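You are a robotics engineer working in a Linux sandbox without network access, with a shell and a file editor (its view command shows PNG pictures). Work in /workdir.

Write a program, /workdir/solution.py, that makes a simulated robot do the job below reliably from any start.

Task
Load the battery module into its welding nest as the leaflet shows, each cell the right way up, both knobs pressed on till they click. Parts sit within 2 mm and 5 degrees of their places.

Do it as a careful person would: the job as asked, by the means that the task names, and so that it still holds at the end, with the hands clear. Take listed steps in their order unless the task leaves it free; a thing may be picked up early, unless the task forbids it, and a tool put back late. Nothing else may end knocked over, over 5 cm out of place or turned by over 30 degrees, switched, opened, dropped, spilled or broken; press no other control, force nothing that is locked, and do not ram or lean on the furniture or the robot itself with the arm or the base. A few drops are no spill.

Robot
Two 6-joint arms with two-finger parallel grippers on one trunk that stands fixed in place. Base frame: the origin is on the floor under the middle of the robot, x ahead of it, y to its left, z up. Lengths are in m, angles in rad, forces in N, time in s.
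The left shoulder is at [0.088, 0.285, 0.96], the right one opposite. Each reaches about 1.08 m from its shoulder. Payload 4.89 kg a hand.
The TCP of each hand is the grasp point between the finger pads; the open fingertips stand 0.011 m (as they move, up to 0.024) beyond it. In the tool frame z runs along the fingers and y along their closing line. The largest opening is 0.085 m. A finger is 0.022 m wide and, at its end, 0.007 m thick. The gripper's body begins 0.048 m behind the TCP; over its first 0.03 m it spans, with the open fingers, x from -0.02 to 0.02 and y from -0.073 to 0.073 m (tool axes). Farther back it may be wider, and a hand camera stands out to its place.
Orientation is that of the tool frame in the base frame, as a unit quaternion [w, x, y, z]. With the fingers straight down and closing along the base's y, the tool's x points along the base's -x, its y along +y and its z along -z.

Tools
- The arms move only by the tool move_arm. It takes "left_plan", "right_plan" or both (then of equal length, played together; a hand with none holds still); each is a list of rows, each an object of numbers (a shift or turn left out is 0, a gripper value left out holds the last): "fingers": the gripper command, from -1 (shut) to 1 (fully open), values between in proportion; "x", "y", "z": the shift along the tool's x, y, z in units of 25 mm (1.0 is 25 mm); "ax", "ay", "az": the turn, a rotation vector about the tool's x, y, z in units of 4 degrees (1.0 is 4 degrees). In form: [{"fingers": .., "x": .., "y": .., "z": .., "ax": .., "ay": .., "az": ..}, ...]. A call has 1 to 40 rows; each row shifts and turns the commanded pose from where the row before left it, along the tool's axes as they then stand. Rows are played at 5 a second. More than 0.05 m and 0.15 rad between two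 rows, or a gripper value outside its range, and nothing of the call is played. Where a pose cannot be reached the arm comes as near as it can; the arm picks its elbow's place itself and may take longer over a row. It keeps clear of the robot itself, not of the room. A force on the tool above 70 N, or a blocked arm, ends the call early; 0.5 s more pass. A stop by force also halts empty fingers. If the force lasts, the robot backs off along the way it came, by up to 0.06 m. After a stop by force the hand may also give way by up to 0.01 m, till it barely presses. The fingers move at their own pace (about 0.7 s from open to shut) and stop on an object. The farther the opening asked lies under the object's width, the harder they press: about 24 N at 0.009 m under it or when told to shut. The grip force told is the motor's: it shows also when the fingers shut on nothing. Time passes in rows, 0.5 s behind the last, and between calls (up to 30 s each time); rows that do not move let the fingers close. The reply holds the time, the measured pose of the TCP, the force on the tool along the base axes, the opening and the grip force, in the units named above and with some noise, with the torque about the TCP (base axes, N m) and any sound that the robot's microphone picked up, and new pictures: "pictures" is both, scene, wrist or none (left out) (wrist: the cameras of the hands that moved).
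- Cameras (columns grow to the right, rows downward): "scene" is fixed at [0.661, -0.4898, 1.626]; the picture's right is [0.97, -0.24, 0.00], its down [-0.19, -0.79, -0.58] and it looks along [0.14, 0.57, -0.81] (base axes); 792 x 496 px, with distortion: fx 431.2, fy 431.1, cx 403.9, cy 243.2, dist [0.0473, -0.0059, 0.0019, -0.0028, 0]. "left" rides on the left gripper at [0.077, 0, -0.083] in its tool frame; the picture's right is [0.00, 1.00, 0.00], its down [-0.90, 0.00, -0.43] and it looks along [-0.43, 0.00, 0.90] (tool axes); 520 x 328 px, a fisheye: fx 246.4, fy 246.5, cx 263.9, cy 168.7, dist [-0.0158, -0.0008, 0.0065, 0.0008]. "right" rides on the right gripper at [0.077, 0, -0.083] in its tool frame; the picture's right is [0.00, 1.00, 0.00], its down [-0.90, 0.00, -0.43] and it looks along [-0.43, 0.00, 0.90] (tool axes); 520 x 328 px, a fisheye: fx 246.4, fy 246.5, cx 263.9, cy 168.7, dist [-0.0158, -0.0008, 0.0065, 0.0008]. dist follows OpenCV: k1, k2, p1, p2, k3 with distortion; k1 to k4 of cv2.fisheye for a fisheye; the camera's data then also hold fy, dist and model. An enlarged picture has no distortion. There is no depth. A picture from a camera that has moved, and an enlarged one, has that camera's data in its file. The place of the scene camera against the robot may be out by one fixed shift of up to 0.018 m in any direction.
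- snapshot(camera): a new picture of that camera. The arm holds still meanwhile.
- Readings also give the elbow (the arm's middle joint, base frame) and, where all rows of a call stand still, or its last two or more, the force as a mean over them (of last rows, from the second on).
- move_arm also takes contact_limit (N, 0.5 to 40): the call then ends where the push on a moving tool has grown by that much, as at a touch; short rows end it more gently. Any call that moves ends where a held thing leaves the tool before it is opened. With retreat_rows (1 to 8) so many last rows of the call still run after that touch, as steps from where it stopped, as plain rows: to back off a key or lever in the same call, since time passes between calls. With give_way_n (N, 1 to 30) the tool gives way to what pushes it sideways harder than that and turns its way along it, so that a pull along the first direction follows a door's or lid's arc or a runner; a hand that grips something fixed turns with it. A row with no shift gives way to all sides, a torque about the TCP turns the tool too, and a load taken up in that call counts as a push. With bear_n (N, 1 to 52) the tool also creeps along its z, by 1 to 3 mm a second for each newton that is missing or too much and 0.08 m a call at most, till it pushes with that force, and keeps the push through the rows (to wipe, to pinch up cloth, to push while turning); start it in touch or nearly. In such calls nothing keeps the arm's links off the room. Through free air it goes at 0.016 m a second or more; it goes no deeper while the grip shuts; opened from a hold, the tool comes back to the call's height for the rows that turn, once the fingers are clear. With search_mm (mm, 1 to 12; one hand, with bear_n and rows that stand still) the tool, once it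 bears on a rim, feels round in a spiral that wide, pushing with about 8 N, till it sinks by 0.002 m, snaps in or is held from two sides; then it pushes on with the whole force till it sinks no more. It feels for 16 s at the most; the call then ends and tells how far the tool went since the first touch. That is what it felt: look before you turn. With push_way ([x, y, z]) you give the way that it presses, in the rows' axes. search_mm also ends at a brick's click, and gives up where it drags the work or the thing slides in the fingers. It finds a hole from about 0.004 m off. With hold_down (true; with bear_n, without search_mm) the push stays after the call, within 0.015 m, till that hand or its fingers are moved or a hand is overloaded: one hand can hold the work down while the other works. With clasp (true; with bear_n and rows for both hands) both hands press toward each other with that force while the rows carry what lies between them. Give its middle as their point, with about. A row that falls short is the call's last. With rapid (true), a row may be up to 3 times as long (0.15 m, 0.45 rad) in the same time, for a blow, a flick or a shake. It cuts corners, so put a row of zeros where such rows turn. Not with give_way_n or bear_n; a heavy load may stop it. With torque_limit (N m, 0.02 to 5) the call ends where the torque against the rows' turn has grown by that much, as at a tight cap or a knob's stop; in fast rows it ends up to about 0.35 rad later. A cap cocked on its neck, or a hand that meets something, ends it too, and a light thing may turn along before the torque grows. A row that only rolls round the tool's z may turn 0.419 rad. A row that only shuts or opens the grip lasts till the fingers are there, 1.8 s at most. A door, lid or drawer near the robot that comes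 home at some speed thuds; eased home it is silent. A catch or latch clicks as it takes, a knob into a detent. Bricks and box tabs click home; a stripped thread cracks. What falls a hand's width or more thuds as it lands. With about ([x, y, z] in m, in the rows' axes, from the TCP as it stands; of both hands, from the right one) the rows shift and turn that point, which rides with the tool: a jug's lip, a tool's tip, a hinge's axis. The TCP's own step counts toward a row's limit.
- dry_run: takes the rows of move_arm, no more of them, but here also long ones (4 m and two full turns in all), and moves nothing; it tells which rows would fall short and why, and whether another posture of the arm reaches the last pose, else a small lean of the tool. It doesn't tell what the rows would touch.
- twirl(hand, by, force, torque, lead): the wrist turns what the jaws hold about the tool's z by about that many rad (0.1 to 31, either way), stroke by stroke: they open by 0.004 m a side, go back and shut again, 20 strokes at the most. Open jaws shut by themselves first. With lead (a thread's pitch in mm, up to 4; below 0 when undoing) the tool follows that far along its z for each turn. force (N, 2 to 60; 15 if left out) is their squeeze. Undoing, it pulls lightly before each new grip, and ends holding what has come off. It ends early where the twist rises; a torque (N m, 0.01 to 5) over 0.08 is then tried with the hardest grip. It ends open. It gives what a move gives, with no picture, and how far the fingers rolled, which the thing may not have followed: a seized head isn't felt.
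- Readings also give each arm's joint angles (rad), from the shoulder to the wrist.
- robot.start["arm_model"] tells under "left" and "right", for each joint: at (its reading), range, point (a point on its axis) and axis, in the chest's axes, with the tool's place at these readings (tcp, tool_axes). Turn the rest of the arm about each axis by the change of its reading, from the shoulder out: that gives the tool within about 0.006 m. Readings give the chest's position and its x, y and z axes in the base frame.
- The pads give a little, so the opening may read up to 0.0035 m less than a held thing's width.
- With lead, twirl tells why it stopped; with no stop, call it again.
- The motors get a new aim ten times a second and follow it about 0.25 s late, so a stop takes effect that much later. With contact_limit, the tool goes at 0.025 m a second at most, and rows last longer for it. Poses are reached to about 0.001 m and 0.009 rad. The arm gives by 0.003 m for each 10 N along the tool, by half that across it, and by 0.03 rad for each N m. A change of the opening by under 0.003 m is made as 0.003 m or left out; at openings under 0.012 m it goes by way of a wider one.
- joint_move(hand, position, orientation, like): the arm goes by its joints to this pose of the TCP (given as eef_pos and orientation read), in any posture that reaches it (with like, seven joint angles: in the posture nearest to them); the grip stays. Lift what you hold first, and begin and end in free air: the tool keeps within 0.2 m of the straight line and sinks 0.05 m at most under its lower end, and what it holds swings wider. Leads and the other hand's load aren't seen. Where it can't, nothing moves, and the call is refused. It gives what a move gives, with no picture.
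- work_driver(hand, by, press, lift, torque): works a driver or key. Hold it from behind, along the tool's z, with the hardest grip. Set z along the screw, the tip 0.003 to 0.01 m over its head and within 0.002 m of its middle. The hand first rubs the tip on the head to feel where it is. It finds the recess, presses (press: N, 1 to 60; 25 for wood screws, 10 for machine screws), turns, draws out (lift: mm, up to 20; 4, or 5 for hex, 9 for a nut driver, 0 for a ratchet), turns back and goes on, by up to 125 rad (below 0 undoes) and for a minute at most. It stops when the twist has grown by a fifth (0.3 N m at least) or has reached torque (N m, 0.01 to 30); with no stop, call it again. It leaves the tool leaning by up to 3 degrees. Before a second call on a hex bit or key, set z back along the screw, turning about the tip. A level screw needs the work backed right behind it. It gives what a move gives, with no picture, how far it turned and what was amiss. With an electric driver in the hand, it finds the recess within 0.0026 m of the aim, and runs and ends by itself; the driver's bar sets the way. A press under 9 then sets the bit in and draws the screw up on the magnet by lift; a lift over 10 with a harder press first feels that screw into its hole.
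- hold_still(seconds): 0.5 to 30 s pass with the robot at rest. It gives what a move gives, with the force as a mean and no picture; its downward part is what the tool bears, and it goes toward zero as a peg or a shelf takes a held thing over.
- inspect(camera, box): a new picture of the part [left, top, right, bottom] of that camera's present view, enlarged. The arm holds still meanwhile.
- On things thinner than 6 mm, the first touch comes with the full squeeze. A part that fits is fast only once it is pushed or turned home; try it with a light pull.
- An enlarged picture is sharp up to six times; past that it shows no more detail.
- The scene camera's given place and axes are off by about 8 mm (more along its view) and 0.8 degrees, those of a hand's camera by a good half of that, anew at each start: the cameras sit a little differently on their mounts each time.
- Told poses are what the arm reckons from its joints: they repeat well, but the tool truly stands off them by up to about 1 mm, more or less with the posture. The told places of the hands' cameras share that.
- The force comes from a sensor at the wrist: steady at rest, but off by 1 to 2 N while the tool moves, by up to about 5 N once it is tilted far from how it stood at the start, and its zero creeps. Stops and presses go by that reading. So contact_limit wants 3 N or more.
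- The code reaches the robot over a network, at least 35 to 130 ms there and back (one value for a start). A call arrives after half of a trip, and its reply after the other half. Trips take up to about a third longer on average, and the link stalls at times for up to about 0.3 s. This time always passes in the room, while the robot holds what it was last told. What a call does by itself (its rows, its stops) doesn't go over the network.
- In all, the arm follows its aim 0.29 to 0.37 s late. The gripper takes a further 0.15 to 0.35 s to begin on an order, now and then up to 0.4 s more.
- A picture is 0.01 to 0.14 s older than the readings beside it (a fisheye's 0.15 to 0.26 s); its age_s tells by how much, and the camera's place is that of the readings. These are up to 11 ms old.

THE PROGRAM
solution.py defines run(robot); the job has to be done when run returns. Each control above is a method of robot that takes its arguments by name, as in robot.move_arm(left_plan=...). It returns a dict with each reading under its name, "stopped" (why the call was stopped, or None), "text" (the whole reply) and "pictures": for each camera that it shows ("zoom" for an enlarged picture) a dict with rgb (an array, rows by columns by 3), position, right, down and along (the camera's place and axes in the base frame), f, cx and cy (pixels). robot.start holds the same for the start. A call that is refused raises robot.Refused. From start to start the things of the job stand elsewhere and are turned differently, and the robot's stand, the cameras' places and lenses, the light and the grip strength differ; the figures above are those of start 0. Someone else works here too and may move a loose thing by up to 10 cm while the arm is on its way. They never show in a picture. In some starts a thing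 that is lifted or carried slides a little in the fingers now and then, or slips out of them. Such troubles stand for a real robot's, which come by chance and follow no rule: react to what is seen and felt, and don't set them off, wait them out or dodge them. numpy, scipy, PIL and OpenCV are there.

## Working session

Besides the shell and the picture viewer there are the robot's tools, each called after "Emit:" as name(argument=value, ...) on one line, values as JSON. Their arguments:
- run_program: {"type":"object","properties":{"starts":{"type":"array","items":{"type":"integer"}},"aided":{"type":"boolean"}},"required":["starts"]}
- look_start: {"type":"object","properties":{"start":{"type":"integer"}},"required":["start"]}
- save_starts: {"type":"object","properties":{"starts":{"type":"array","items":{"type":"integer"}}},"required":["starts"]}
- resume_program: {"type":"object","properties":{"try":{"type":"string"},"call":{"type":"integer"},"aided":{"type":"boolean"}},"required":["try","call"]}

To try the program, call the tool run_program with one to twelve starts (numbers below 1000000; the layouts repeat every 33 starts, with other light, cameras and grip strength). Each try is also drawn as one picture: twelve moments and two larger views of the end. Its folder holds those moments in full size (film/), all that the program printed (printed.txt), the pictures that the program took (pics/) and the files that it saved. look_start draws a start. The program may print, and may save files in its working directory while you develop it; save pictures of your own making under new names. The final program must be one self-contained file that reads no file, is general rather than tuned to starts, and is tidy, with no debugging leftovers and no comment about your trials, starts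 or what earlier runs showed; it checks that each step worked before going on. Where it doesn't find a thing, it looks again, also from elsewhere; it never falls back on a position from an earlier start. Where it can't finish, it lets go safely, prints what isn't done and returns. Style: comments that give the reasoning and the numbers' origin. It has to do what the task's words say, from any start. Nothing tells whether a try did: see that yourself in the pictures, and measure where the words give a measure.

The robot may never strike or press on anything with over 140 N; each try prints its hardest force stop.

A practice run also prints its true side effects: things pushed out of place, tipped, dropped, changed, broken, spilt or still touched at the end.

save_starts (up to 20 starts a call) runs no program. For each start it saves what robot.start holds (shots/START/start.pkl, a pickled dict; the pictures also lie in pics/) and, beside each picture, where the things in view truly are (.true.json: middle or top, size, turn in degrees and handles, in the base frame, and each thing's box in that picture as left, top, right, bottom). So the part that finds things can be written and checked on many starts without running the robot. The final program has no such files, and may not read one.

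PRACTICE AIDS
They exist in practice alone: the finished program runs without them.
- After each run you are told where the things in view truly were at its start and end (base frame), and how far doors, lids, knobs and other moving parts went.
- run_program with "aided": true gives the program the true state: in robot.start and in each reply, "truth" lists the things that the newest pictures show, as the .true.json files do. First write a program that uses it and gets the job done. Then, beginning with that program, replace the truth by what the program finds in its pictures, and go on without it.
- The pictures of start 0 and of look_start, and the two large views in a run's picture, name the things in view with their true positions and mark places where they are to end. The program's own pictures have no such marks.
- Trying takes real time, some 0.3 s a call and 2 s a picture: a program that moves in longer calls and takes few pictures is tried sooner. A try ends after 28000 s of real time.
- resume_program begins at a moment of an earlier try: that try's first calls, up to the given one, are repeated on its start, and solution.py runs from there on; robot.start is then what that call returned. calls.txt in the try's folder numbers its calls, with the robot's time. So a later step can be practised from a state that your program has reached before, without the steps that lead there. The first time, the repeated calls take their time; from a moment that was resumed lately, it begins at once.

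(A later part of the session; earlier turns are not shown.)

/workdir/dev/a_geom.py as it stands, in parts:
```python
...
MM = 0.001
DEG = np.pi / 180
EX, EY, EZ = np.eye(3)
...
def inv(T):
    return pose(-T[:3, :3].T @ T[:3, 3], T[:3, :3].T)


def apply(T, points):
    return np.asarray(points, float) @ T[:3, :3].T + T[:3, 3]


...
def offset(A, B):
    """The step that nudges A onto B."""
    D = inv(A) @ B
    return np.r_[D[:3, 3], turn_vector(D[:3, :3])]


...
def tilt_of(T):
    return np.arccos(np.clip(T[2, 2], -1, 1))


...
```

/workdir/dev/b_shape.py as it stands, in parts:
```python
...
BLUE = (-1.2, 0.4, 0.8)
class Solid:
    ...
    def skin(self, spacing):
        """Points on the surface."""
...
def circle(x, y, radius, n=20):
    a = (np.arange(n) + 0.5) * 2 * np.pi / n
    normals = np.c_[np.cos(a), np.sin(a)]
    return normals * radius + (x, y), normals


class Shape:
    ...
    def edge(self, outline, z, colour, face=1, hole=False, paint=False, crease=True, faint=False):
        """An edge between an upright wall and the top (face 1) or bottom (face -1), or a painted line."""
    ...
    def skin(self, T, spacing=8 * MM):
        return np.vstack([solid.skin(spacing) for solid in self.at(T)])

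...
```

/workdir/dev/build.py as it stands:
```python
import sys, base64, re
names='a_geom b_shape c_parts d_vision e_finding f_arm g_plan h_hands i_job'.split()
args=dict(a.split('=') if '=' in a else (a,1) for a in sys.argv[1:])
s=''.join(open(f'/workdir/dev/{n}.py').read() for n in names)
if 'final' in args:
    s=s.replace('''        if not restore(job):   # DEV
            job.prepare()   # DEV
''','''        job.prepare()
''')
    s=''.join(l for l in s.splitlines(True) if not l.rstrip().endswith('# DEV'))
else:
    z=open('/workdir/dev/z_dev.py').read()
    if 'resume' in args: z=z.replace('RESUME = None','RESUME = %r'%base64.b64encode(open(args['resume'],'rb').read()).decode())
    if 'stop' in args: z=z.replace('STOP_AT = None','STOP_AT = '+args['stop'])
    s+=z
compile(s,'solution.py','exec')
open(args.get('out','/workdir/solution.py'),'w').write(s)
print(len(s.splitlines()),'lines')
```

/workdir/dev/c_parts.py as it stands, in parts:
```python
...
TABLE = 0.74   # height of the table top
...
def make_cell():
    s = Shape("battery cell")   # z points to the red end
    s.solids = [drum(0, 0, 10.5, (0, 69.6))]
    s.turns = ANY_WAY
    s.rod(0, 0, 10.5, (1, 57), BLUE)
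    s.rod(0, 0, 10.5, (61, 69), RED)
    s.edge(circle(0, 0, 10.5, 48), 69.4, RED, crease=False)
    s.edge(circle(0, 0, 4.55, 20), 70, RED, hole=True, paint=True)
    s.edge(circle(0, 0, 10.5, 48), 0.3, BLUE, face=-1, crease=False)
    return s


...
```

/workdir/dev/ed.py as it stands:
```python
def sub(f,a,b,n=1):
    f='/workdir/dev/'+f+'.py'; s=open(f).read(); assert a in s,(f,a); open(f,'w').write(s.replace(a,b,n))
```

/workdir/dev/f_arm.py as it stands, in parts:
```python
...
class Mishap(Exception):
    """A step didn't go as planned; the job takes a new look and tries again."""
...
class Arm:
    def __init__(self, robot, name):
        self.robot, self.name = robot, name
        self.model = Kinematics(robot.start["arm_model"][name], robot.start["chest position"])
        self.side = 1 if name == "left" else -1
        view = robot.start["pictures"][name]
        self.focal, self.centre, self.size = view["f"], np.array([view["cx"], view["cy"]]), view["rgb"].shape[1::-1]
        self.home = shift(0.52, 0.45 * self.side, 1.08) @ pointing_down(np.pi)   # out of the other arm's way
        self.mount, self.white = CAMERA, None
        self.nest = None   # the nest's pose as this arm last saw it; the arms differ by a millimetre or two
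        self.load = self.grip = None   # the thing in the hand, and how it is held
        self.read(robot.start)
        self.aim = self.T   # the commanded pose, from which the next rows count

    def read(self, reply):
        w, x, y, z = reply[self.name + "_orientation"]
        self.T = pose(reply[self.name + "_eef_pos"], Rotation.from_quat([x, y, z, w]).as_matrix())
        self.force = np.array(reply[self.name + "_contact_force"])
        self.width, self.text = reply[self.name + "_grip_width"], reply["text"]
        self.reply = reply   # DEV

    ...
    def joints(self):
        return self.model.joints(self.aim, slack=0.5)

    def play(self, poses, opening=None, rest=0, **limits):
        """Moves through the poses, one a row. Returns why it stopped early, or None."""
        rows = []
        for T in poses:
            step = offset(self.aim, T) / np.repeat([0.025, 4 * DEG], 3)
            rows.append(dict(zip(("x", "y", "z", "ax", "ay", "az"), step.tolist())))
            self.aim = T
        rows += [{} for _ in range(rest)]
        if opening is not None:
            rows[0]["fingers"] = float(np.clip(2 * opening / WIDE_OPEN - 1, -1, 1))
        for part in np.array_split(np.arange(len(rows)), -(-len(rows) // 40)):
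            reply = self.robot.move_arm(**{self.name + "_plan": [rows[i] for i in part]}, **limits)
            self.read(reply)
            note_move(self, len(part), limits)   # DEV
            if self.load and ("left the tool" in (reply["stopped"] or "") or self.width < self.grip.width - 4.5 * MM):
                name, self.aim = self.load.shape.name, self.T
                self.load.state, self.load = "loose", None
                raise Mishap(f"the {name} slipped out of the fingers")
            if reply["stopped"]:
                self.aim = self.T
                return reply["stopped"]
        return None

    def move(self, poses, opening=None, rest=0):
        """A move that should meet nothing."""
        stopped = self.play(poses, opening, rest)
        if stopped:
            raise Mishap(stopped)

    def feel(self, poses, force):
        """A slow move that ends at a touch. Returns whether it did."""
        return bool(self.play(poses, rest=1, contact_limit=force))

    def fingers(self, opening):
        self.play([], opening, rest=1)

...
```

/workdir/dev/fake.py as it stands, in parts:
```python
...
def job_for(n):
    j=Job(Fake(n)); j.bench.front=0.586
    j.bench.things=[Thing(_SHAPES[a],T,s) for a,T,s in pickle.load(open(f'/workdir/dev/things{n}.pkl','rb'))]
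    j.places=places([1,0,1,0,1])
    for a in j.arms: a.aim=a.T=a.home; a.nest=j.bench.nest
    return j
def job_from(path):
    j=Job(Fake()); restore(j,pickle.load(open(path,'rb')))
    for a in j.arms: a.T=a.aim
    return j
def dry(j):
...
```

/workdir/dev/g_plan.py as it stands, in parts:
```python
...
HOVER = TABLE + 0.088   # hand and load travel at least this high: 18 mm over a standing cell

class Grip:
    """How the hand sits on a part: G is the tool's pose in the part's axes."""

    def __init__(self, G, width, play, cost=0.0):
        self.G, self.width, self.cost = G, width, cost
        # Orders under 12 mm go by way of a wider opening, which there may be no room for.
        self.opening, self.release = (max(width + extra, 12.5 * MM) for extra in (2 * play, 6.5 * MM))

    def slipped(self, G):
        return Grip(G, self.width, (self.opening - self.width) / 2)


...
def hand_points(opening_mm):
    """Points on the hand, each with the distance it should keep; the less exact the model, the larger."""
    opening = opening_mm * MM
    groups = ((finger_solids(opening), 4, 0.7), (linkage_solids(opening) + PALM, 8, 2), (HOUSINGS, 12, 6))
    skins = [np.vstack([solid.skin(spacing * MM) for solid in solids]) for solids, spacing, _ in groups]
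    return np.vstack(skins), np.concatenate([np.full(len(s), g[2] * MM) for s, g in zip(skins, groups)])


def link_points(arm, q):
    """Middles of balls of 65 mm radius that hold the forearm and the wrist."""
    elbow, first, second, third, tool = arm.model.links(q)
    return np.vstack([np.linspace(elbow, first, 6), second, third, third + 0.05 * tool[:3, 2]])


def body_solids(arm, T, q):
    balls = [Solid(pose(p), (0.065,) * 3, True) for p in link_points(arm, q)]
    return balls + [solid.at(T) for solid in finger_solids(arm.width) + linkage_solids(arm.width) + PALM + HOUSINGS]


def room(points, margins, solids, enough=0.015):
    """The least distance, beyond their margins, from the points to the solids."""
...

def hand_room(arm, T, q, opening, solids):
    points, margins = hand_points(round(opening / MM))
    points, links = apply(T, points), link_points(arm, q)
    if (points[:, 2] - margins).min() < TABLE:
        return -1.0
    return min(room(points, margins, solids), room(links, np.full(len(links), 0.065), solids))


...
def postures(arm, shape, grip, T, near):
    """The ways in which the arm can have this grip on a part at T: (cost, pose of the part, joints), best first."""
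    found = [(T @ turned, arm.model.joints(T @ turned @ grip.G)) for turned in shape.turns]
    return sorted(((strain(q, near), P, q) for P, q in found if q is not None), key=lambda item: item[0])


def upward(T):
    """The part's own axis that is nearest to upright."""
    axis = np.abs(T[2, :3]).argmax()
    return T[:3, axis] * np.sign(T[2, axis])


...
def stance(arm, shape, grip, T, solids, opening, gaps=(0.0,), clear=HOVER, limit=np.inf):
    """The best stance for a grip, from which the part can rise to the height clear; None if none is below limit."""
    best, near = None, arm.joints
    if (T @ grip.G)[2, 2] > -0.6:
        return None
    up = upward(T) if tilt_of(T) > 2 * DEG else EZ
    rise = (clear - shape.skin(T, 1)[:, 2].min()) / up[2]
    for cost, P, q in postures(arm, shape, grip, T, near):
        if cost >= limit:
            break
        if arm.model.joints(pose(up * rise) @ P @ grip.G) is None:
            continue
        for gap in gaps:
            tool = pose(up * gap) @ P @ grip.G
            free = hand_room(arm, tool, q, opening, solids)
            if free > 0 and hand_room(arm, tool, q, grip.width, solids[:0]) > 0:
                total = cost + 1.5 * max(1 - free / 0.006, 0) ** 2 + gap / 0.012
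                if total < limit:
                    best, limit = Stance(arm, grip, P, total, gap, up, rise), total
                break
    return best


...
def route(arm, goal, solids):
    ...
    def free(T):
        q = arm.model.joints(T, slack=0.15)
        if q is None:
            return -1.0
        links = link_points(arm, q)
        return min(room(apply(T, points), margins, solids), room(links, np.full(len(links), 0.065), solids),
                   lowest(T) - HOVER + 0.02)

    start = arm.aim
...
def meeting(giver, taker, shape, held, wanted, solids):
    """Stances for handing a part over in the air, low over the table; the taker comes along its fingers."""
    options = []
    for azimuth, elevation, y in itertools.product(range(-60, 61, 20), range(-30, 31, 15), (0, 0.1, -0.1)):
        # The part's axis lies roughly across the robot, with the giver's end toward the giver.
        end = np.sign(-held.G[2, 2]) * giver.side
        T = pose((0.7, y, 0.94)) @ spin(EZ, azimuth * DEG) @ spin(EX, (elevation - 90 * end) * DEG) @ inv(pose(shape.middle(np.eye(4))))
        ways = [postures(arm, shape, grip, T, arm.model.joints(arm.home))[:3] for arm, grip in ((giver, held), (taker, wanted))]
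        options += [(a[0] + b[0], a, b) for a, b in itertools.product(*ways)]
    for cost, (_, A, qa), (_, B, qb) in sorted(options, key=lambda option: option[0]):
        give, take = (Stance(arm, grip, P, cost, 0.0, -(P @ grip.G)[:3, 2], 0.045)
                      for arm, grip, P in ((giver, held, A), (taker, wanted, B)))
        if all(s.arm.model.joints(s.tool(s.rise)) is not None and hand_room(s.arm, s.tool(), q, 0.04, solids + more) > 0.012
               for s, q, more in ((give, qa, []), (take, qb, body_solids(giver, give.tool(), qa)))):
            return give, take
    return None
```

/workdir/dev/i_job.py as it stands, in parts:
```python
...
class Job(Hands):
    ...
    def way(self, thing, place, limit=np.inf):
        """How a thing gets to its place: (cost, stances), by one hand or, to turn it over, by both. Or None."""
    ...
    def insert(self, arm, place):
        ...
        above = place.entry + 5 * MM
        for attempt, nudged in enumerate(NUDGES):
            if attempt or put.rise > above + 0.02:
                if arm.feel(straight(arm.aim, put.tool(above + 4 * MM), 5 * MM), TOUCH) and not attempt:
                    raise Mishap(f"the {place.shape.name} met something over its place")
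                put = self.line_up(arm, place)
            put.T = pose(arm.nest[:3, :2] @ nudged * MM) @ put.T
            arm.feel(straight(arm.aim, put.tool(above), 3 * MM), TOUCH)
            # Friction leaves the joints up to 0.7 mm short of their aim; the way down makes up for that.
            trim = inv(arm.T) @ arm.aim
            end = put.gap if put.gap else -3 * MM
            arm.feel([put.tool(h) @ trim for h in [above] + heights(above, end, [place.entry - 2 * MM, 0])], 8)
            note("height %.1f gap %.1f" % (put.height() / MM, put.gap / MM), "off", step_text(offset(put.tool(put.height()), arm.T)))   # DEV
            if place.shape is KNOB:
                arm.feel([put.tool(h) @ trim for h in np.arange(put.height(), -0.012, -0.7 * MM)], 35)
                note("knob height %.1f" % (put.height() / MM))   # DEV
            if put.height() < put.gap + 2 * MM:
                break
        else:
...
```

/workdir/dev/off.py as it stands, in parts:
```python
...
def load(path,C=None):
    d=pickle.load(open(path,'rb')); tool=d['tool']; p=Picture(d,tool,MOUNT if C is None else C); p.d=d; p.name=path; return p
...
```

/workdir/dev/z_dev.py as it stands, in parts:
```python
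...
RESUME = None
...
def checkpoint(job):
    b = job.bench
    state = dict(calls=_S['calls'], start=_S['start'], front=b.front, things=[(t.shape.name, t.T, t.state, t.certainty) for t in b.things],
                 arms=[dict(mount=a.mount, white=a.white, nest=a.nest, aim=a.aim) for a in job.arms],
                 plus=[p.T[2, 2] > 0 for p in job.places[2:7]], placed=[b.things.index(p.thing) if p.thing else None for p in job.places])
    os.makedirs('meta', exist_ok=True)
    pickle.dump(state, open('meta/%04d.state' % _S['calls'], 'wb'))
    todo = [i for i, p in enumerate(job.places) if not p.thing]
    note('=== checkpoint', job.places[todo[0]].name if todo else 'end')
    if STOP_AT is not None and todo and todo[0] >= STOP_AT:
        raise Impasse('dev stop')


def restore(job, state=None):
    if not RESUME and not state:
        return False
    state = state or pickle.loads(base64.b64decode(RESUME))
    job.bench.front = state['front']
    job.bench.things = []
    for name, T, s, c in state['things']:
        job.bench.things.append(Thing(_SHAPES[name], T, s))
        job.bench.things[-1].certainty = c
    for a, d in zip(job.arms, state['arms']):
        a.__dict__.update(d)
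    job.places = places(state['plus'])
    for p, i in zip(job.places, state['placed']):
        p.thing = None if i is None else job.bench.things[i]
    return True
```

```bash
cd /workdir; export OPENBLAS_NUM_THREADS=1; python3 - <<'E'
exec(open('dev/ed.py').read())
sub('f_arm','''        self.aim = self.T   # the commanded pose, from which the next rows count
''','')
sub('f_arm','self.model.joints(self.aim,','self.model.joints(self.T,')
sub('f_arm','''        rows = []
        for T in poses:
            step = offset(self.aim, T) / np.repeat([0.025, 4 * DEG], 3)
            rows.append(dict(zip(("x", "y", "z", "ax", "ay", "az"), step.tolist())))
            self.aim = T
''','''        # Counting from the measured pose makes up for the 0.7 mm by which friction leaves the joints short.
        steps = [offset(A, B) / np.repeat([0.025, 4 * DEG], 3) for A, B in zip([self.T] + poses, poses)]
        rows = [dict(zip(("x", "y", "z", "ax", "ay", "az"), step.tolist())) for step in steps]
        self.aim = poses[-1] if poses else self.T   # DEV
''')
sub('f_arm','''                name, self.aim = self.load.shape.name, self.T
                self.load.state, self.load = "loose", None
                raise Mishap(f"the {name} slipped out of the fingers")
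            if reply["stopped"]:
                self.aim = self.T
''','''                lost, self.load = self.load, None
                lost.state = "loose"
                raise Mishap(f"the {lost.shape.name} slipped out of the fingers")
            if reply["stopped"]:
''')
sub('i_job','''            # Friction leaves the joints up to 0.7 mm short of their aim; the way down makes up for that.
            trim = inv(arm.T) @ arm.aim
''','')
sub('i_job',' @ trim','',5)
for f in ('g_plan','h_hands','i_job'): sub(f,'.aim','.T',99)
sub('z_dev',', aim=a.aim',', T=a.T')
sub('z_dev','        a.__dict__.update(d)',"        a.__dict__.update({k: v for k, v in d.items() if k != 'T' or not RESUME})")
sub('fake','a.aim=a.T=','a.T=');sub('fake','    for a in j.arms: a.T=a.aim\n','')
sub('c_parts','''    s.edge(circle(0, 0, 10.5, 48), 0.3, BLUE, face=-1, crease=False)
''','''    s.edge(circle(0, 0, 10.5, 48), 0.3, BLUE, face=-1, crease=False)
    s.edge(circle(0, 0, 9, 32), 0, BLUE, face=-1, hole=True, paint=True)
''')
sub('f_arm','''    def move(self, poses, opening=None, rest=0):''','''    def move(self, poses, opening=None):''')
sub('f_arm','''        stopped = self.play(poses, opening, rest)
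''','''        stopped = self.play(poses, opening)
''')
sub('f_arm','def play(self, poses, opening=None, rest=0, **limits):','def play(self, poses, opening=None, **limits):')
sub('f_arm','''        rows += [{} for _ in range(rest)]
''','''        rows.append({})   # a row of rest, in which the arm catches up
''')
sub('f_arm','poses, rest=1, contact','poses, contact'); sub('f_arm','[], opening, rest=1)','[], opening)')
sub('h_hands',', rest=1)',')',9)
E
python3 dev/build.py resume=runs/011_start20/meta/0103.state
```

```text
1894 lines
```

Emit:
resume_program(try="011_start20", call=103)

```text
start 20: the program ran to its end; ended at 519 s after 132 calls; force stops 0; side effects: cell is still touched; picture: runs/012_start20/film.png
truly, at the start (base frame, m): insulating plate middle [0.703, -0.397, 0.748], turned -97.0 degrees; lower cell frame middle [0.937, -0.444, 0.777], turned 74.0 degrees; upper cell frame middle [0.826, -0.51, 0.758], turned -90.0 degrees; battery cell middle [0.798, 0.216, 0.775], turned 169.0 degrees; battery cell middle [0.874, 0.189, 0.775], turned 13.0 degrees; battery cell middle [0.828, 0.087, 0.775], turned -90.0 degrees; battery cell middle [0.918, 0.074, 0.775], turned 154.0 degrees; battery cell middle [0.828, 0.035, 0.775], turned -90.0 degrees; battery cell middle [0.882, 0.035, 0.775], turned -90.0 degrees; battery cell middle [0.828, -0.017, 0.775], turned -90.0 degrees; battery cell middle [0.882, -0.017, 0.775], turned -90.0 degrees; battery cell middle [0.802, -0.113, 0.775], turned 2.0 degrees; battery cell middle [0.893, -0.112, 0.775], turned 65.0 degrees; bridge bus bar middle [0.649, -0.165, 0.746], turned 173.0 degrees; bridge bus bar middle [0.676, -0.022, 0.746], turned -61.0 degrees; terminal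 bus bar middle [0.926, -0.202, 0.746], turned 25.0 degrees
truly, at the end (base frame, m): insulating plate middle [0.835, -0.24, 0.757], turned -90.0 degrees; lower cell frame middle [0.835, -0.24, 0.788], turned 90.0 degrees; upper cell frame middle [0.826, -0.51, 0.758], turned -90.0 degrees; battery cell middle [0.848, -0.214, 0.794], turned 56.0 degrees; battery cell middle [0.849, 0.221, 0.751], turned 36.0 degrees; battery cell middle [0.848, -0.266, 0.794], turned -30.0 degrees; battery cell middle [0.918, 0.074, 0.775], turned 154.0 degrees; battery cell middle [0.822, -0.188, 0.794], turned -114.0 degrees; battery cell middle [0.699, -0.001, 0.948], turned -4.0 degrees; battery cell middle [0.848, -0.24, 0.794], turned -84.0 degrees; battery cell middle [0.882, -0.017, 0.775], turned -90.0 degrees; battery cell middle [0.848, -0.188, 0.794], turned 2.0 degrees; battery cell middle [0.848, -0.292, 0.794], turned 5.0 degrees; bridge bus bar middle [0.649, -0.165, 0.746], turned 173.0 degrees; bridge bus bar middle [0.676, -0.022, 0.746], turned -61.0 degrees; terminal bus bar middle [0.926, -0.202, 0.746], turned 25.0 degrees
cell 4 of the back row: the battery cell slipped out of the fingers
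cell 2 of the front row: stopped in row 31 (left hand): the arm was blocked (forearm on something outside); the commanded pose is now the measured one
holding
```

```bash
cd /workdir; grep -E "heard|MISH|fetch|put |height|STOP|found|checkp|seated|load" runs/012_start20/log.txt | cut -c1-230 | grep -v "found \(nest\|upper\|bridge\|term\|knob\|weld\)"; grep -B6 -m1 MISHAP runs/012_start20/log.txt | cut -c1-330
```

```text
 155 c103 t0 === checkpoint cell 3 of the back row
 155 c103 t0 fetch battery cell (829.0 -17.5 740.0) yaw 0.0 tilt 0.1 right G(3 0 82) pitch -10 heading -90 open 33 gap 0.0 cost 0.16+0.12
 162 c108 t242 put cell 3 of the back row right G(3 0 82) pitch -10 heading -90 open 33 gap 0.0 cost 0.16+0.14
 165 c110 t245 fit load battery cell score 0.93 merit 0.83 n 92 moved [-1.4 -0.4 0.2 | -0.21 1.01 -0.00] err [0.7 0.2 1.1 | 0.28 0.75 0.50] (847.7 -238.1 879.9) yaw -90.1 tilt 1.0 pics [110]
 169 c112 t250 fit load battery cell score 0.90 merit 0.80 n 92 moved [0.2 -0.2 -0.2 | -0.24 -0.33 -0.00] err [0.6 0.2 1.2 | 0.24 0.68 0.50] (848.6 -240.1 788.6) yaw -90.0 tilt 0.3 pics [112]
 177 c114 t256 height 0.4 gap 0.0 off [0.4 -0.3 -0.1 | 0.14 0.16 0.22]
 182 c117 t260 fit seated battery cell score 0.95 merit 0.79 n 82 moved [0.3 -0.3 0.6 | -0.07 0.42 -0.00] err [0.8 0.3 1.7 | 0.31 0.88 1.50] (847.7 -240.4 760.4) yaw -90.0 tilt 0.4 pics [117]
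 182 c117 t260 === checkpoint cell 4 of the back row
 182 c117 t260 fetch battery cell (873.8 188.2 739.9) yaw -0.0 tilt 0.3 left G(0 0 81) pitch -0 heading 150 open 33 gap 0.0 cost 0.00+0.33
 193 c124 t278    l 32r  (823.7 187.9 934.2) err [126.6 -28.1 -32.7 | -77.58 -120.82 87.61] F [-0.4, -0.3, 0.3] M [0.05, -0.05, -0.02] w 0.0 22.8 heard: thud / stopped in row 5 (left hand): the held thing left the tool; the comman
 193 c124 t278 MISHAP cell 4 of the back row the battery cell slipped out of the fingers
 215 c142 t304 found battery cell (915.7 74.1 739.9) yaw -0.0 tilt 0.1 score 0.80 merit 0.75 sure inf
 215 c142 t304 found battery cell (879.8 -16.6 740.0) yaw 0.0 tilt 0.1 score 0.89 merit 0.74 sure inf
 215 c142 t304 found battery cell (893.4 -112.0 740.0) yaw 0.0 tilt 0.3 score 0.73 merit 0.73 sure inf
 215 c142 t304 found battery cell (879.7 35.2 740.0) yaw -0.0 tilt 0.1 score 0.85 merit 0.71 sure inf
 215 c142 t304 found battery cell (826.1 35.1 740.0) yaw -0.0 tilt 0.1 score 0.84 merit 0.70 sure inf
 215 c142 t304 found battery cell (825.9 87.0 740.0) yaw 0.0 tilt 0.0 score 0.79 merit 0.66 sure inf
 249 c160 t334 found battery cell (915.2 74.2 740.2) yaw 0.0 tilt 0.5 score 0.85 merit 0.78 sure inf
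 249 c160 t334 found battery cell (893.4 -112.0 740.0) yaw 0.0 tilt 0.3 score 0.73 merit 0.73 sure inf
 249 c160 t334 found battery cell (882.3 34.9 740.0) yaw 0.0 tilt 0.1 score 0.88 merit 0.73 sure inf
 249 c160 t334 found battery cell (828.0 35.0 740.0) yaw -0.0 tilt 0.1 score 0.86 merit 0.72 sure inf
 249 c160 t334 found battery cell (882.0 -16.6 739.9) yaw -0.0 tilt 0.1 score 0.86 merit 0.72 sure inf
 249 c160 t334 found battery cell (826.4 87.0 740.0) yaw -0.0 tilt 0.0 score 0.84 merit 0.70 sure inf
 287 c178 t364 found battery cell (915.7 74.1 739.9) yaw -0.0 tilt 0.1 score 0.80 merit 0.75 sure inf
 287 c178 t364 found battery cell (893.4 -112.0 740.0) yaw 0.0 tilt 0.3 score 0.73 merit 0.73 sure inf
 287 c178 t364 found battery cell (881.0 -16.2 740.0) yaw 0.0 tilt 0.0 score 0.86 merit 0.72 sure inf
 287 c178 t364 found battery cell (826.0 35.3 740.0) yaw 0.0 tilt 0.1 score 0.84 merit 0.70 sure inf
 287 c178 t364 found battery cell (879.8 35.2 740.0) yaw -0.0 tilt 0.1 score 0.84 merit 0.70 sure inf
 287 c178 t364 found battery cell (826.2 87.1 739.9) yaw 0.0 tilt 0.0 score 0.65 merit 0.55 sure inf
 291 c178 t364 === checkpoint cell 4 of the back row
 291 c178 t364 fetch battery cell (826.2 87.1 739.9) yaw 0.0 tilt 0.0 left G(0 0 81) pitch -0 heading 165 open 33 gap 0.0 cost 0.00+0.18
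 323 c190 t406 put cell 4 of the back row right G(0 -0 -11) pitch -0 heading -90 open 33 gap 0.0 cost 0.00+0.43
 337 c193 t417 fit load battery cell score 0.87 merit 0.76 n 99 moved [0.4 0.0 0.5 | 0.05 -0.22 0.00] err [1.1 0.2 1.2 | 0.26 0.60 0.50] (849.3 -266.3 947.6) yaw -90.0 tilt 179.4 pics [193]
 343 c195 t422 fit load battery cell score 0.84 merit 0.73 n 99 moved [0.1 0.0 -0.0 | 0.01 -0.03 0.00] err [1.0 0.2 1.2 | 0.27 0.56 0.50] (847.5 -266.4 859.1) yaw -90.0 tilt 179.9 pics [195]
 350 c197 t428 height 0.7 gap 0.0 off [-0.5 -0.0 -0.0 | 0.07 0.57 0.02]
 357 c200 t433 fit seated battery cell score 0.80 merit 0.69 n 96 moved [0.1 0.0 1.0 | 0.15 0.12 -0.00] err [0.7 0.2 1.6 | 0.37 1.25 1.50] (847.9 -266.0 828.8) yaw -90.0 tilt 179.8 pics [200]
 357 c200 t433 === checkpoint cell 5 of the back row
 357 c200 t433 fetch battery cell (893.4 -112.0 740.0) yaw 0.0 tilt 0.3 right G(-3 0 82) pitch 10 heading -30 open 33 gap 0.0 cost 0.16+0.26
 365 c205 t445 put cell 5 of the back row right G(-3 0 82) pitch 10 heading -90 open 33 gap 0.0 cost 0.16+0.21
 370 c207 t447 fit load battery cell score 0.99 merit 0.86 n 89 moved [0.2 0.4 0.1 | 0.31 0.56 0.00] err [0.4 0.2 1.5 | 0.26 0.50 0.50] (848.2 -293.1 879.6) yaw -90.0 tilt 0.4 pics [207]
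 374 c209 t452 fit load battery cell score 1.00 merit 0.87 n 89 moved [0.0 0.1 0.2 | 0.20 -0.00 0.00] err [0.4 0.2 1.4 | 0.23 0.46 0.50] (848.2 -291.8 788.6) yaw -89.9 tilt 0.4 pics [209]
 381 c211 t459 height 0.5 gap 0.0 off [0.1 0.2 0.0 | -0.17 -0.02 0.41]
 385 c214 t462 fit seated battery cell score 0.90 merit 0.76 n 83 moved [0.1 -0.5 0.7 | -0.05 0.08 -0.00] err [0.8 0.3 2.1 | 0.30 0.78 1.50] (847.6 -292.0 760.3) yaw -89.9 tilt 0.1 pics [214]
 385 c214 t462 === checkpoint cell 1 of the front row
 387 c214 t462 fetch battery cell (827.0 35.0 740.0) yaw 0.0 tilt 0.1 right G(3 0 82) pitch -10 heading -120 open 33 gap 0.0 cost 0.16+0.25
 394 c219 t476 put cell 1 of the front row right G(3 0 82) pitch -10 heading -165 open 33 gap 0.0 cost 0.16+1.42
 397 c221 t479 fit load battery cell score 1.00 merit 0.88 n 92 moved [-0.6 -0.1 0.1 | -0.05 0.32 0.00] err [0.5 0.1 1.0 | 0.23 0.65 0.50] (822.7 -188.5 878.7) yaw -164.9 tilt 0.4 pics [221]
 402 c223 t484 fit load battery cell score 1.00 merit 0.88 n 92 moved [0.1 -0.0 0.1 | -0.03 0.00 -0.00] err [0.6 0.2 1.1 | 0.23 0.67 0.50] (823.0 -188.5 788.7) yaw -165.3 tilt 0.1 pics [223]
 407 c225 t489 height 14.5 gap 14.0 off [0.2 0.3 -0.0 | 0.32 0.27 0.30]
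 411 c228 t493 fit seated battery cell score 0.95 merit 0.79 n 82 moved [0.3 -0.5 -0.3 | -0.06 0.56 -0.00] err [0.8 0.3 1.8 | 0.30 0.87 1.50] (821.7 -188.0 759.7) yaw -150.0 tilt 0.6 pics [228]
 411 c228 t493 === checkpoint cell 2 of the front row
 413 c228 t493 fetch battery cell (879.8 35.2 740.0) yaw -0.0 tilt 0.1 left G(3 0 82) pitch -10 heading 150 open 33 gap 0.0 cost 0.16+0.55
 428 c235 t519    l 31r  (671.1 36.5 938.7) err [5.7 6.7 1.0 | 0.05 0.14 0.26] F [0.8, 4.2, 6.3] M [0.84, 0.54, -0.39] w 20.7 28.6 the left forearm leant on something, up to 46 N / stops so far: 1 / stopped in row 31 (left hand): 
 428 c235 t519 MISHAP cell 2 of the front row stopped in row 31 (left hand): the arm was blocked (forearm on something outside); the commanded pose is now the measured one
 187 c119 t267    l 14r  (872.1 187.1 907.8) err [0.6 -1.6 1.3 | 0.17 0.16 0.02] F [-1.2, 0.2, 0.3] M [-0.02, -0.16, -0.01] w 32.9 0.0  
 188 c120 t267 fit sight battery cell score 0.97 merit 0.97 n 118 moved [-0.2 0.7 0.2 | 0.03 0.18 0.00] err [0.2 0.2 0.6 | 0.18 0.21 4.00] (873.6 189.0 740.1) yaw 0.0 tilt 0.2 pics [120]
 190 c121 t272    l 21r {'contact_limit': 4} (873.9 189.6 821.1) err [-0.1 0.9 0.1 | 0.11 -0.01 0.02] F [-0.8, -0.1, 0.7] M [0.03, -0.11, 0.0] w 32.9 0.1  
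 191 c122 t274    l 1r  (873.9 189.5 821.2) err [-0.1 -0.1 -0.1 | 0.00 0.00 0.00] F [-1.1, -0.6, 0.6] M [0.06, -0.13, 0.0] w 21.2 28.8  
 192 c123 t276    l 9r  (873.5 188.7 909.3) err [-0.2 -0.1 -0.2 | 0.11 -0.01 0.02] F [-0.9, 0.2, -1.0] M [0.0, -0.12, -0.03] w 21.2 29.1  
 193 c124 t278    l 32r  (823.7 187.9 934.2) err [126.6 -28.1 -32.7 | -77.58 -120.82 87.61] F [-0.4, -0.3, 0.3] M [0.05, -0.05, -0.02] w 0.0 22.8 heard: thud / stopped in row 5 (left hand): the held thing left the tool; the commanded pose is now the measured one STOP
 193 c124 t278 MISHAP cell 4 of the back row the battery cell slipped out of the fingers
```

View /workdir/runs/012_start20/film.png

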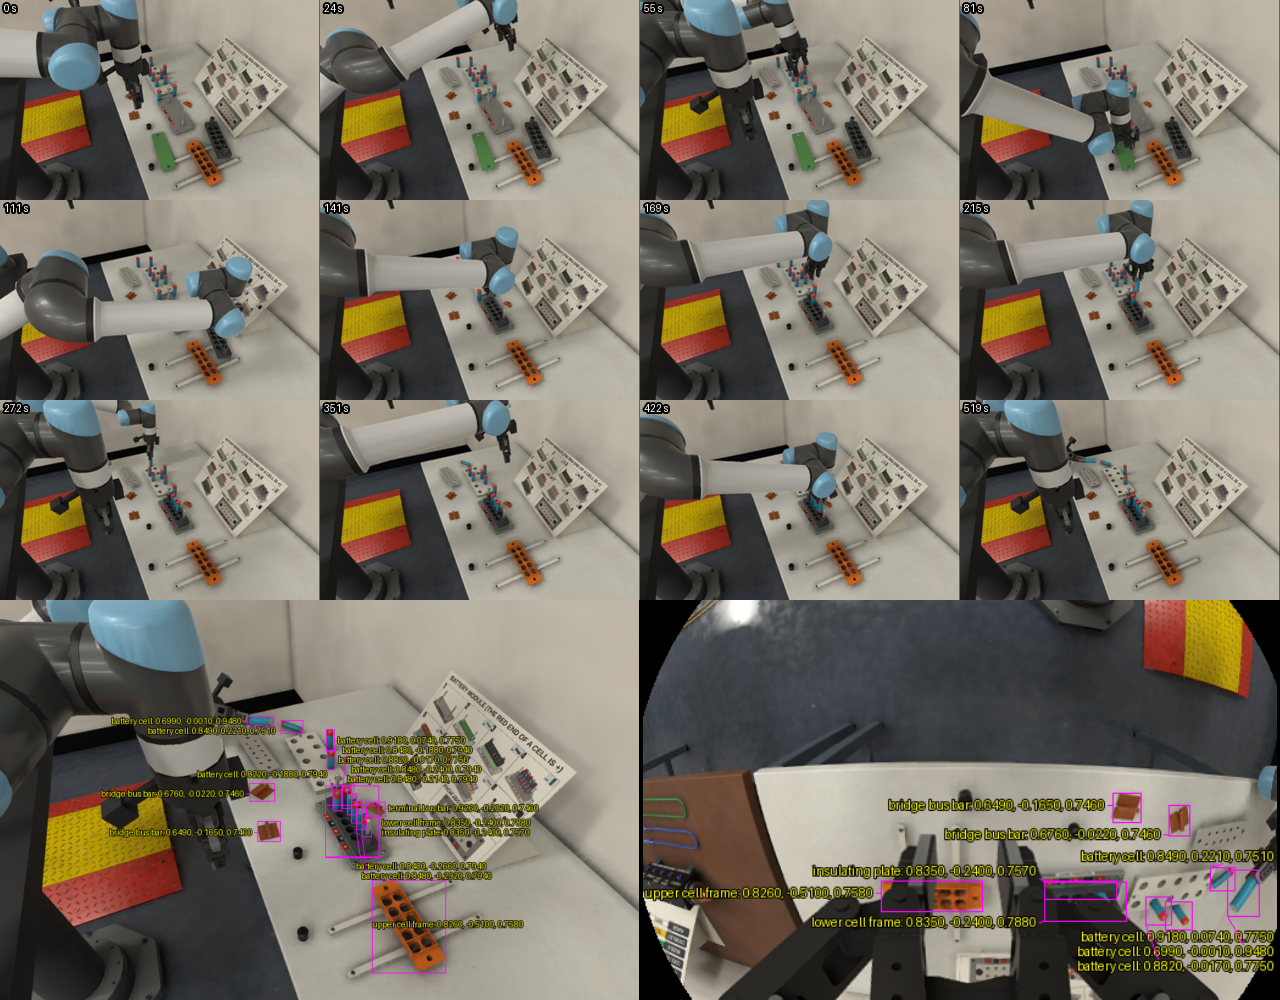

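```bash
cd /workdir; export OPENBLAS_NUM_THREADS=1; python3 - <<'E'
exec(open('dev/ed.py').read())
sub('g_plan','''def hand_room(arm, T, q, opening, solids):
    points, margins = hand_points(round(opening / MM))
    points, links = apply(T, points), link_points(arm, q)
    if (points[:, 2] - margins).min() < TABLE:
        return -1.0
    return min(room(points, margins, solids), room(links, np.full(len(links), 0.065), solids))
''','''def link_room(arm, q, solids):
    links = link_points(arm, q)
    return min(room(links, np.full(len(links), LINK_RADIUS), solids), links[:, 2].min() - LINK_RADIUS - TABLE - 0.015)


def hand_room(arm, T, q, opening, solids):
    points, margins = hand_points(round(opening / MM))
    points = apply(T, points)
    if (points[:, 2] - margins).min() < TABLE:
        return -1.0
    return min(room(points, margins, solids), link_room(arm, q, solids))
''')
sub('g_plan','''        links = link_points(arm, q)
        return min(room(apply(T, points), margins, solids), room(links, np.full(len(links), 0.065), solids),
                   lowest(T) - HOVER + 0.02)
''','''        return min(room(apply(T, points), margins, solids), link_room(arm, q, solids), lowest(T) - HOVER + 0.02)
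''')
sub('g_plan','(0.065,) * 3','(LINK_RADIUS,) * 3')
sub('g_plan','Middles of balls of 65 mm radius that hold','Middles of balls that hold')
sub('g_plan','''

class Grip:''','''LINK_RADIUS = 0.07


class Grip:''')
sub('g_plan','''    up = upward(T) if tilt_of(T) > 2 * DEG else EZ
    rise = (clear - shape.skin(T, 1)[:, 2].min()) / up[2]
    for cost, P, q in postures(arm, shape, grip, T, near):
        if cost >= limit:
            break
''','''    up = upward(T) if tilt_of(T) > 2 * DEG else EZ
    rise = (clear - shape.skin(T, 1)[:, 2].min()) / up[2]
    for cost, P, q in postures(arm, shape, grip, T, near):
        if cost >= limit:
            break
''')
sub('g_plan','''        options += [(a[0] + b[0], a, b) for a, b in itertools.product(*ways)]''','''        ways = [[way for way in some if link_points(arm, way[2])[:, 2].min() > HOVER + LINK_RADIUS][:3]
                for arm, some in zip((giver, taker), ways)]
        options += [(a[0] + b[0], a, b) for a, b in itertools.product(*ways)]''')
sub('g_plan',"arm.model.joints(arm.home))[:3] for","arm.model.joints(arm.home)) for")
E
python3 dev/fake.py 20 6 29 | grep -E "meet|==|DET|NO" | cut -c1-200; python3 dev/build.py
```

```text
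== 20
     meet None 0.5s
     meet None 0.5s
     meet None 0.5s
     meet (array([0.69, 0.07, 0.95]), array([ 0.33,  0.91, -0.26]), array([-0.11,  1.11,  0.83,  0.17,  0.47, -0.17]), array([0.26, 0.85, 1.73, 3.86, 0.8 , 1.06])) 0.4s
terminal bus bar DETOUR ['r G(11 -8 29) pitch 10 heading -65 open 12 gap 0.0 cost 0.49+2.04', 'r G(11 -8 29) pitch 10 heading 180 open 12 gap 0.0 cost 0.49+0.25'] (716.0 -329.9 740.0) yaw -90.0 tilt 0
== 6
     meet None 0.4s
     meet None 0.4s
     meet (array([ 0.71, -0.13,  0.93]), array([-0.33,  0.91,  0.26]), array([ 0.22,  0.84,  1.68,  3.63,  0.62, -0.39]), array([-0.11,  1.11,  0.83,  0.17,  0.47, -0.17])) 0.5s
     meet (array([0.69, 0.07, 0.95]), array([ 0.33,  0.91, -0.26]), array([-0.12,  1.11,  0.82,  0.17,  0.47, -0.17]), array([0.26, 0.85, 1.73, 3.86, 0.8 , 1.06])) 0.4s
terminal bus bar DETOUR None None 0.1s
terminal bus bar NO WAY
== 29
     meet (array([ 0.71, -0.13,  0.93]), array([-0.33,  0.91,  0.26]), array([ 0.22,  0.84,  1.69,  3.63,  0.62, -0.39]), array([-0.11,  1.11,  0.83,  0.17,  0.47, -0.17])) 0.5s
     meet (array([ 0.71, -0.13,  0.93]), array([-0.33,  0.91,  0.26]), array([ 0.22,  0.84,  1.69,  3.63,  0.62, -0.39]), array([-0.11,  1.11,  0.83,  0.17,  0.47, -0.17])) 0.5s
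     meet (array([ 0.71, -0.13,  0.93]), array([-0.33,  0.91,  0.26]), array([ 0.22,  0.84,  1.69,  3.63,  0.62, -0.39]), array([-0.11,  1.11,  0.83,  0.17,  0.47, -0.17])) 0.5s
     meet (array([0.69, 0.07, 0.95]), array([ 0.33,  0.91, -0.26]), array([-0.11,  1.11,  0.83,  0.17,  0.47, -0.17]), array([0.26, 0.85, 1.73, 3.86, 0.8 , 1.06])) 0.5s
1900 lines
```

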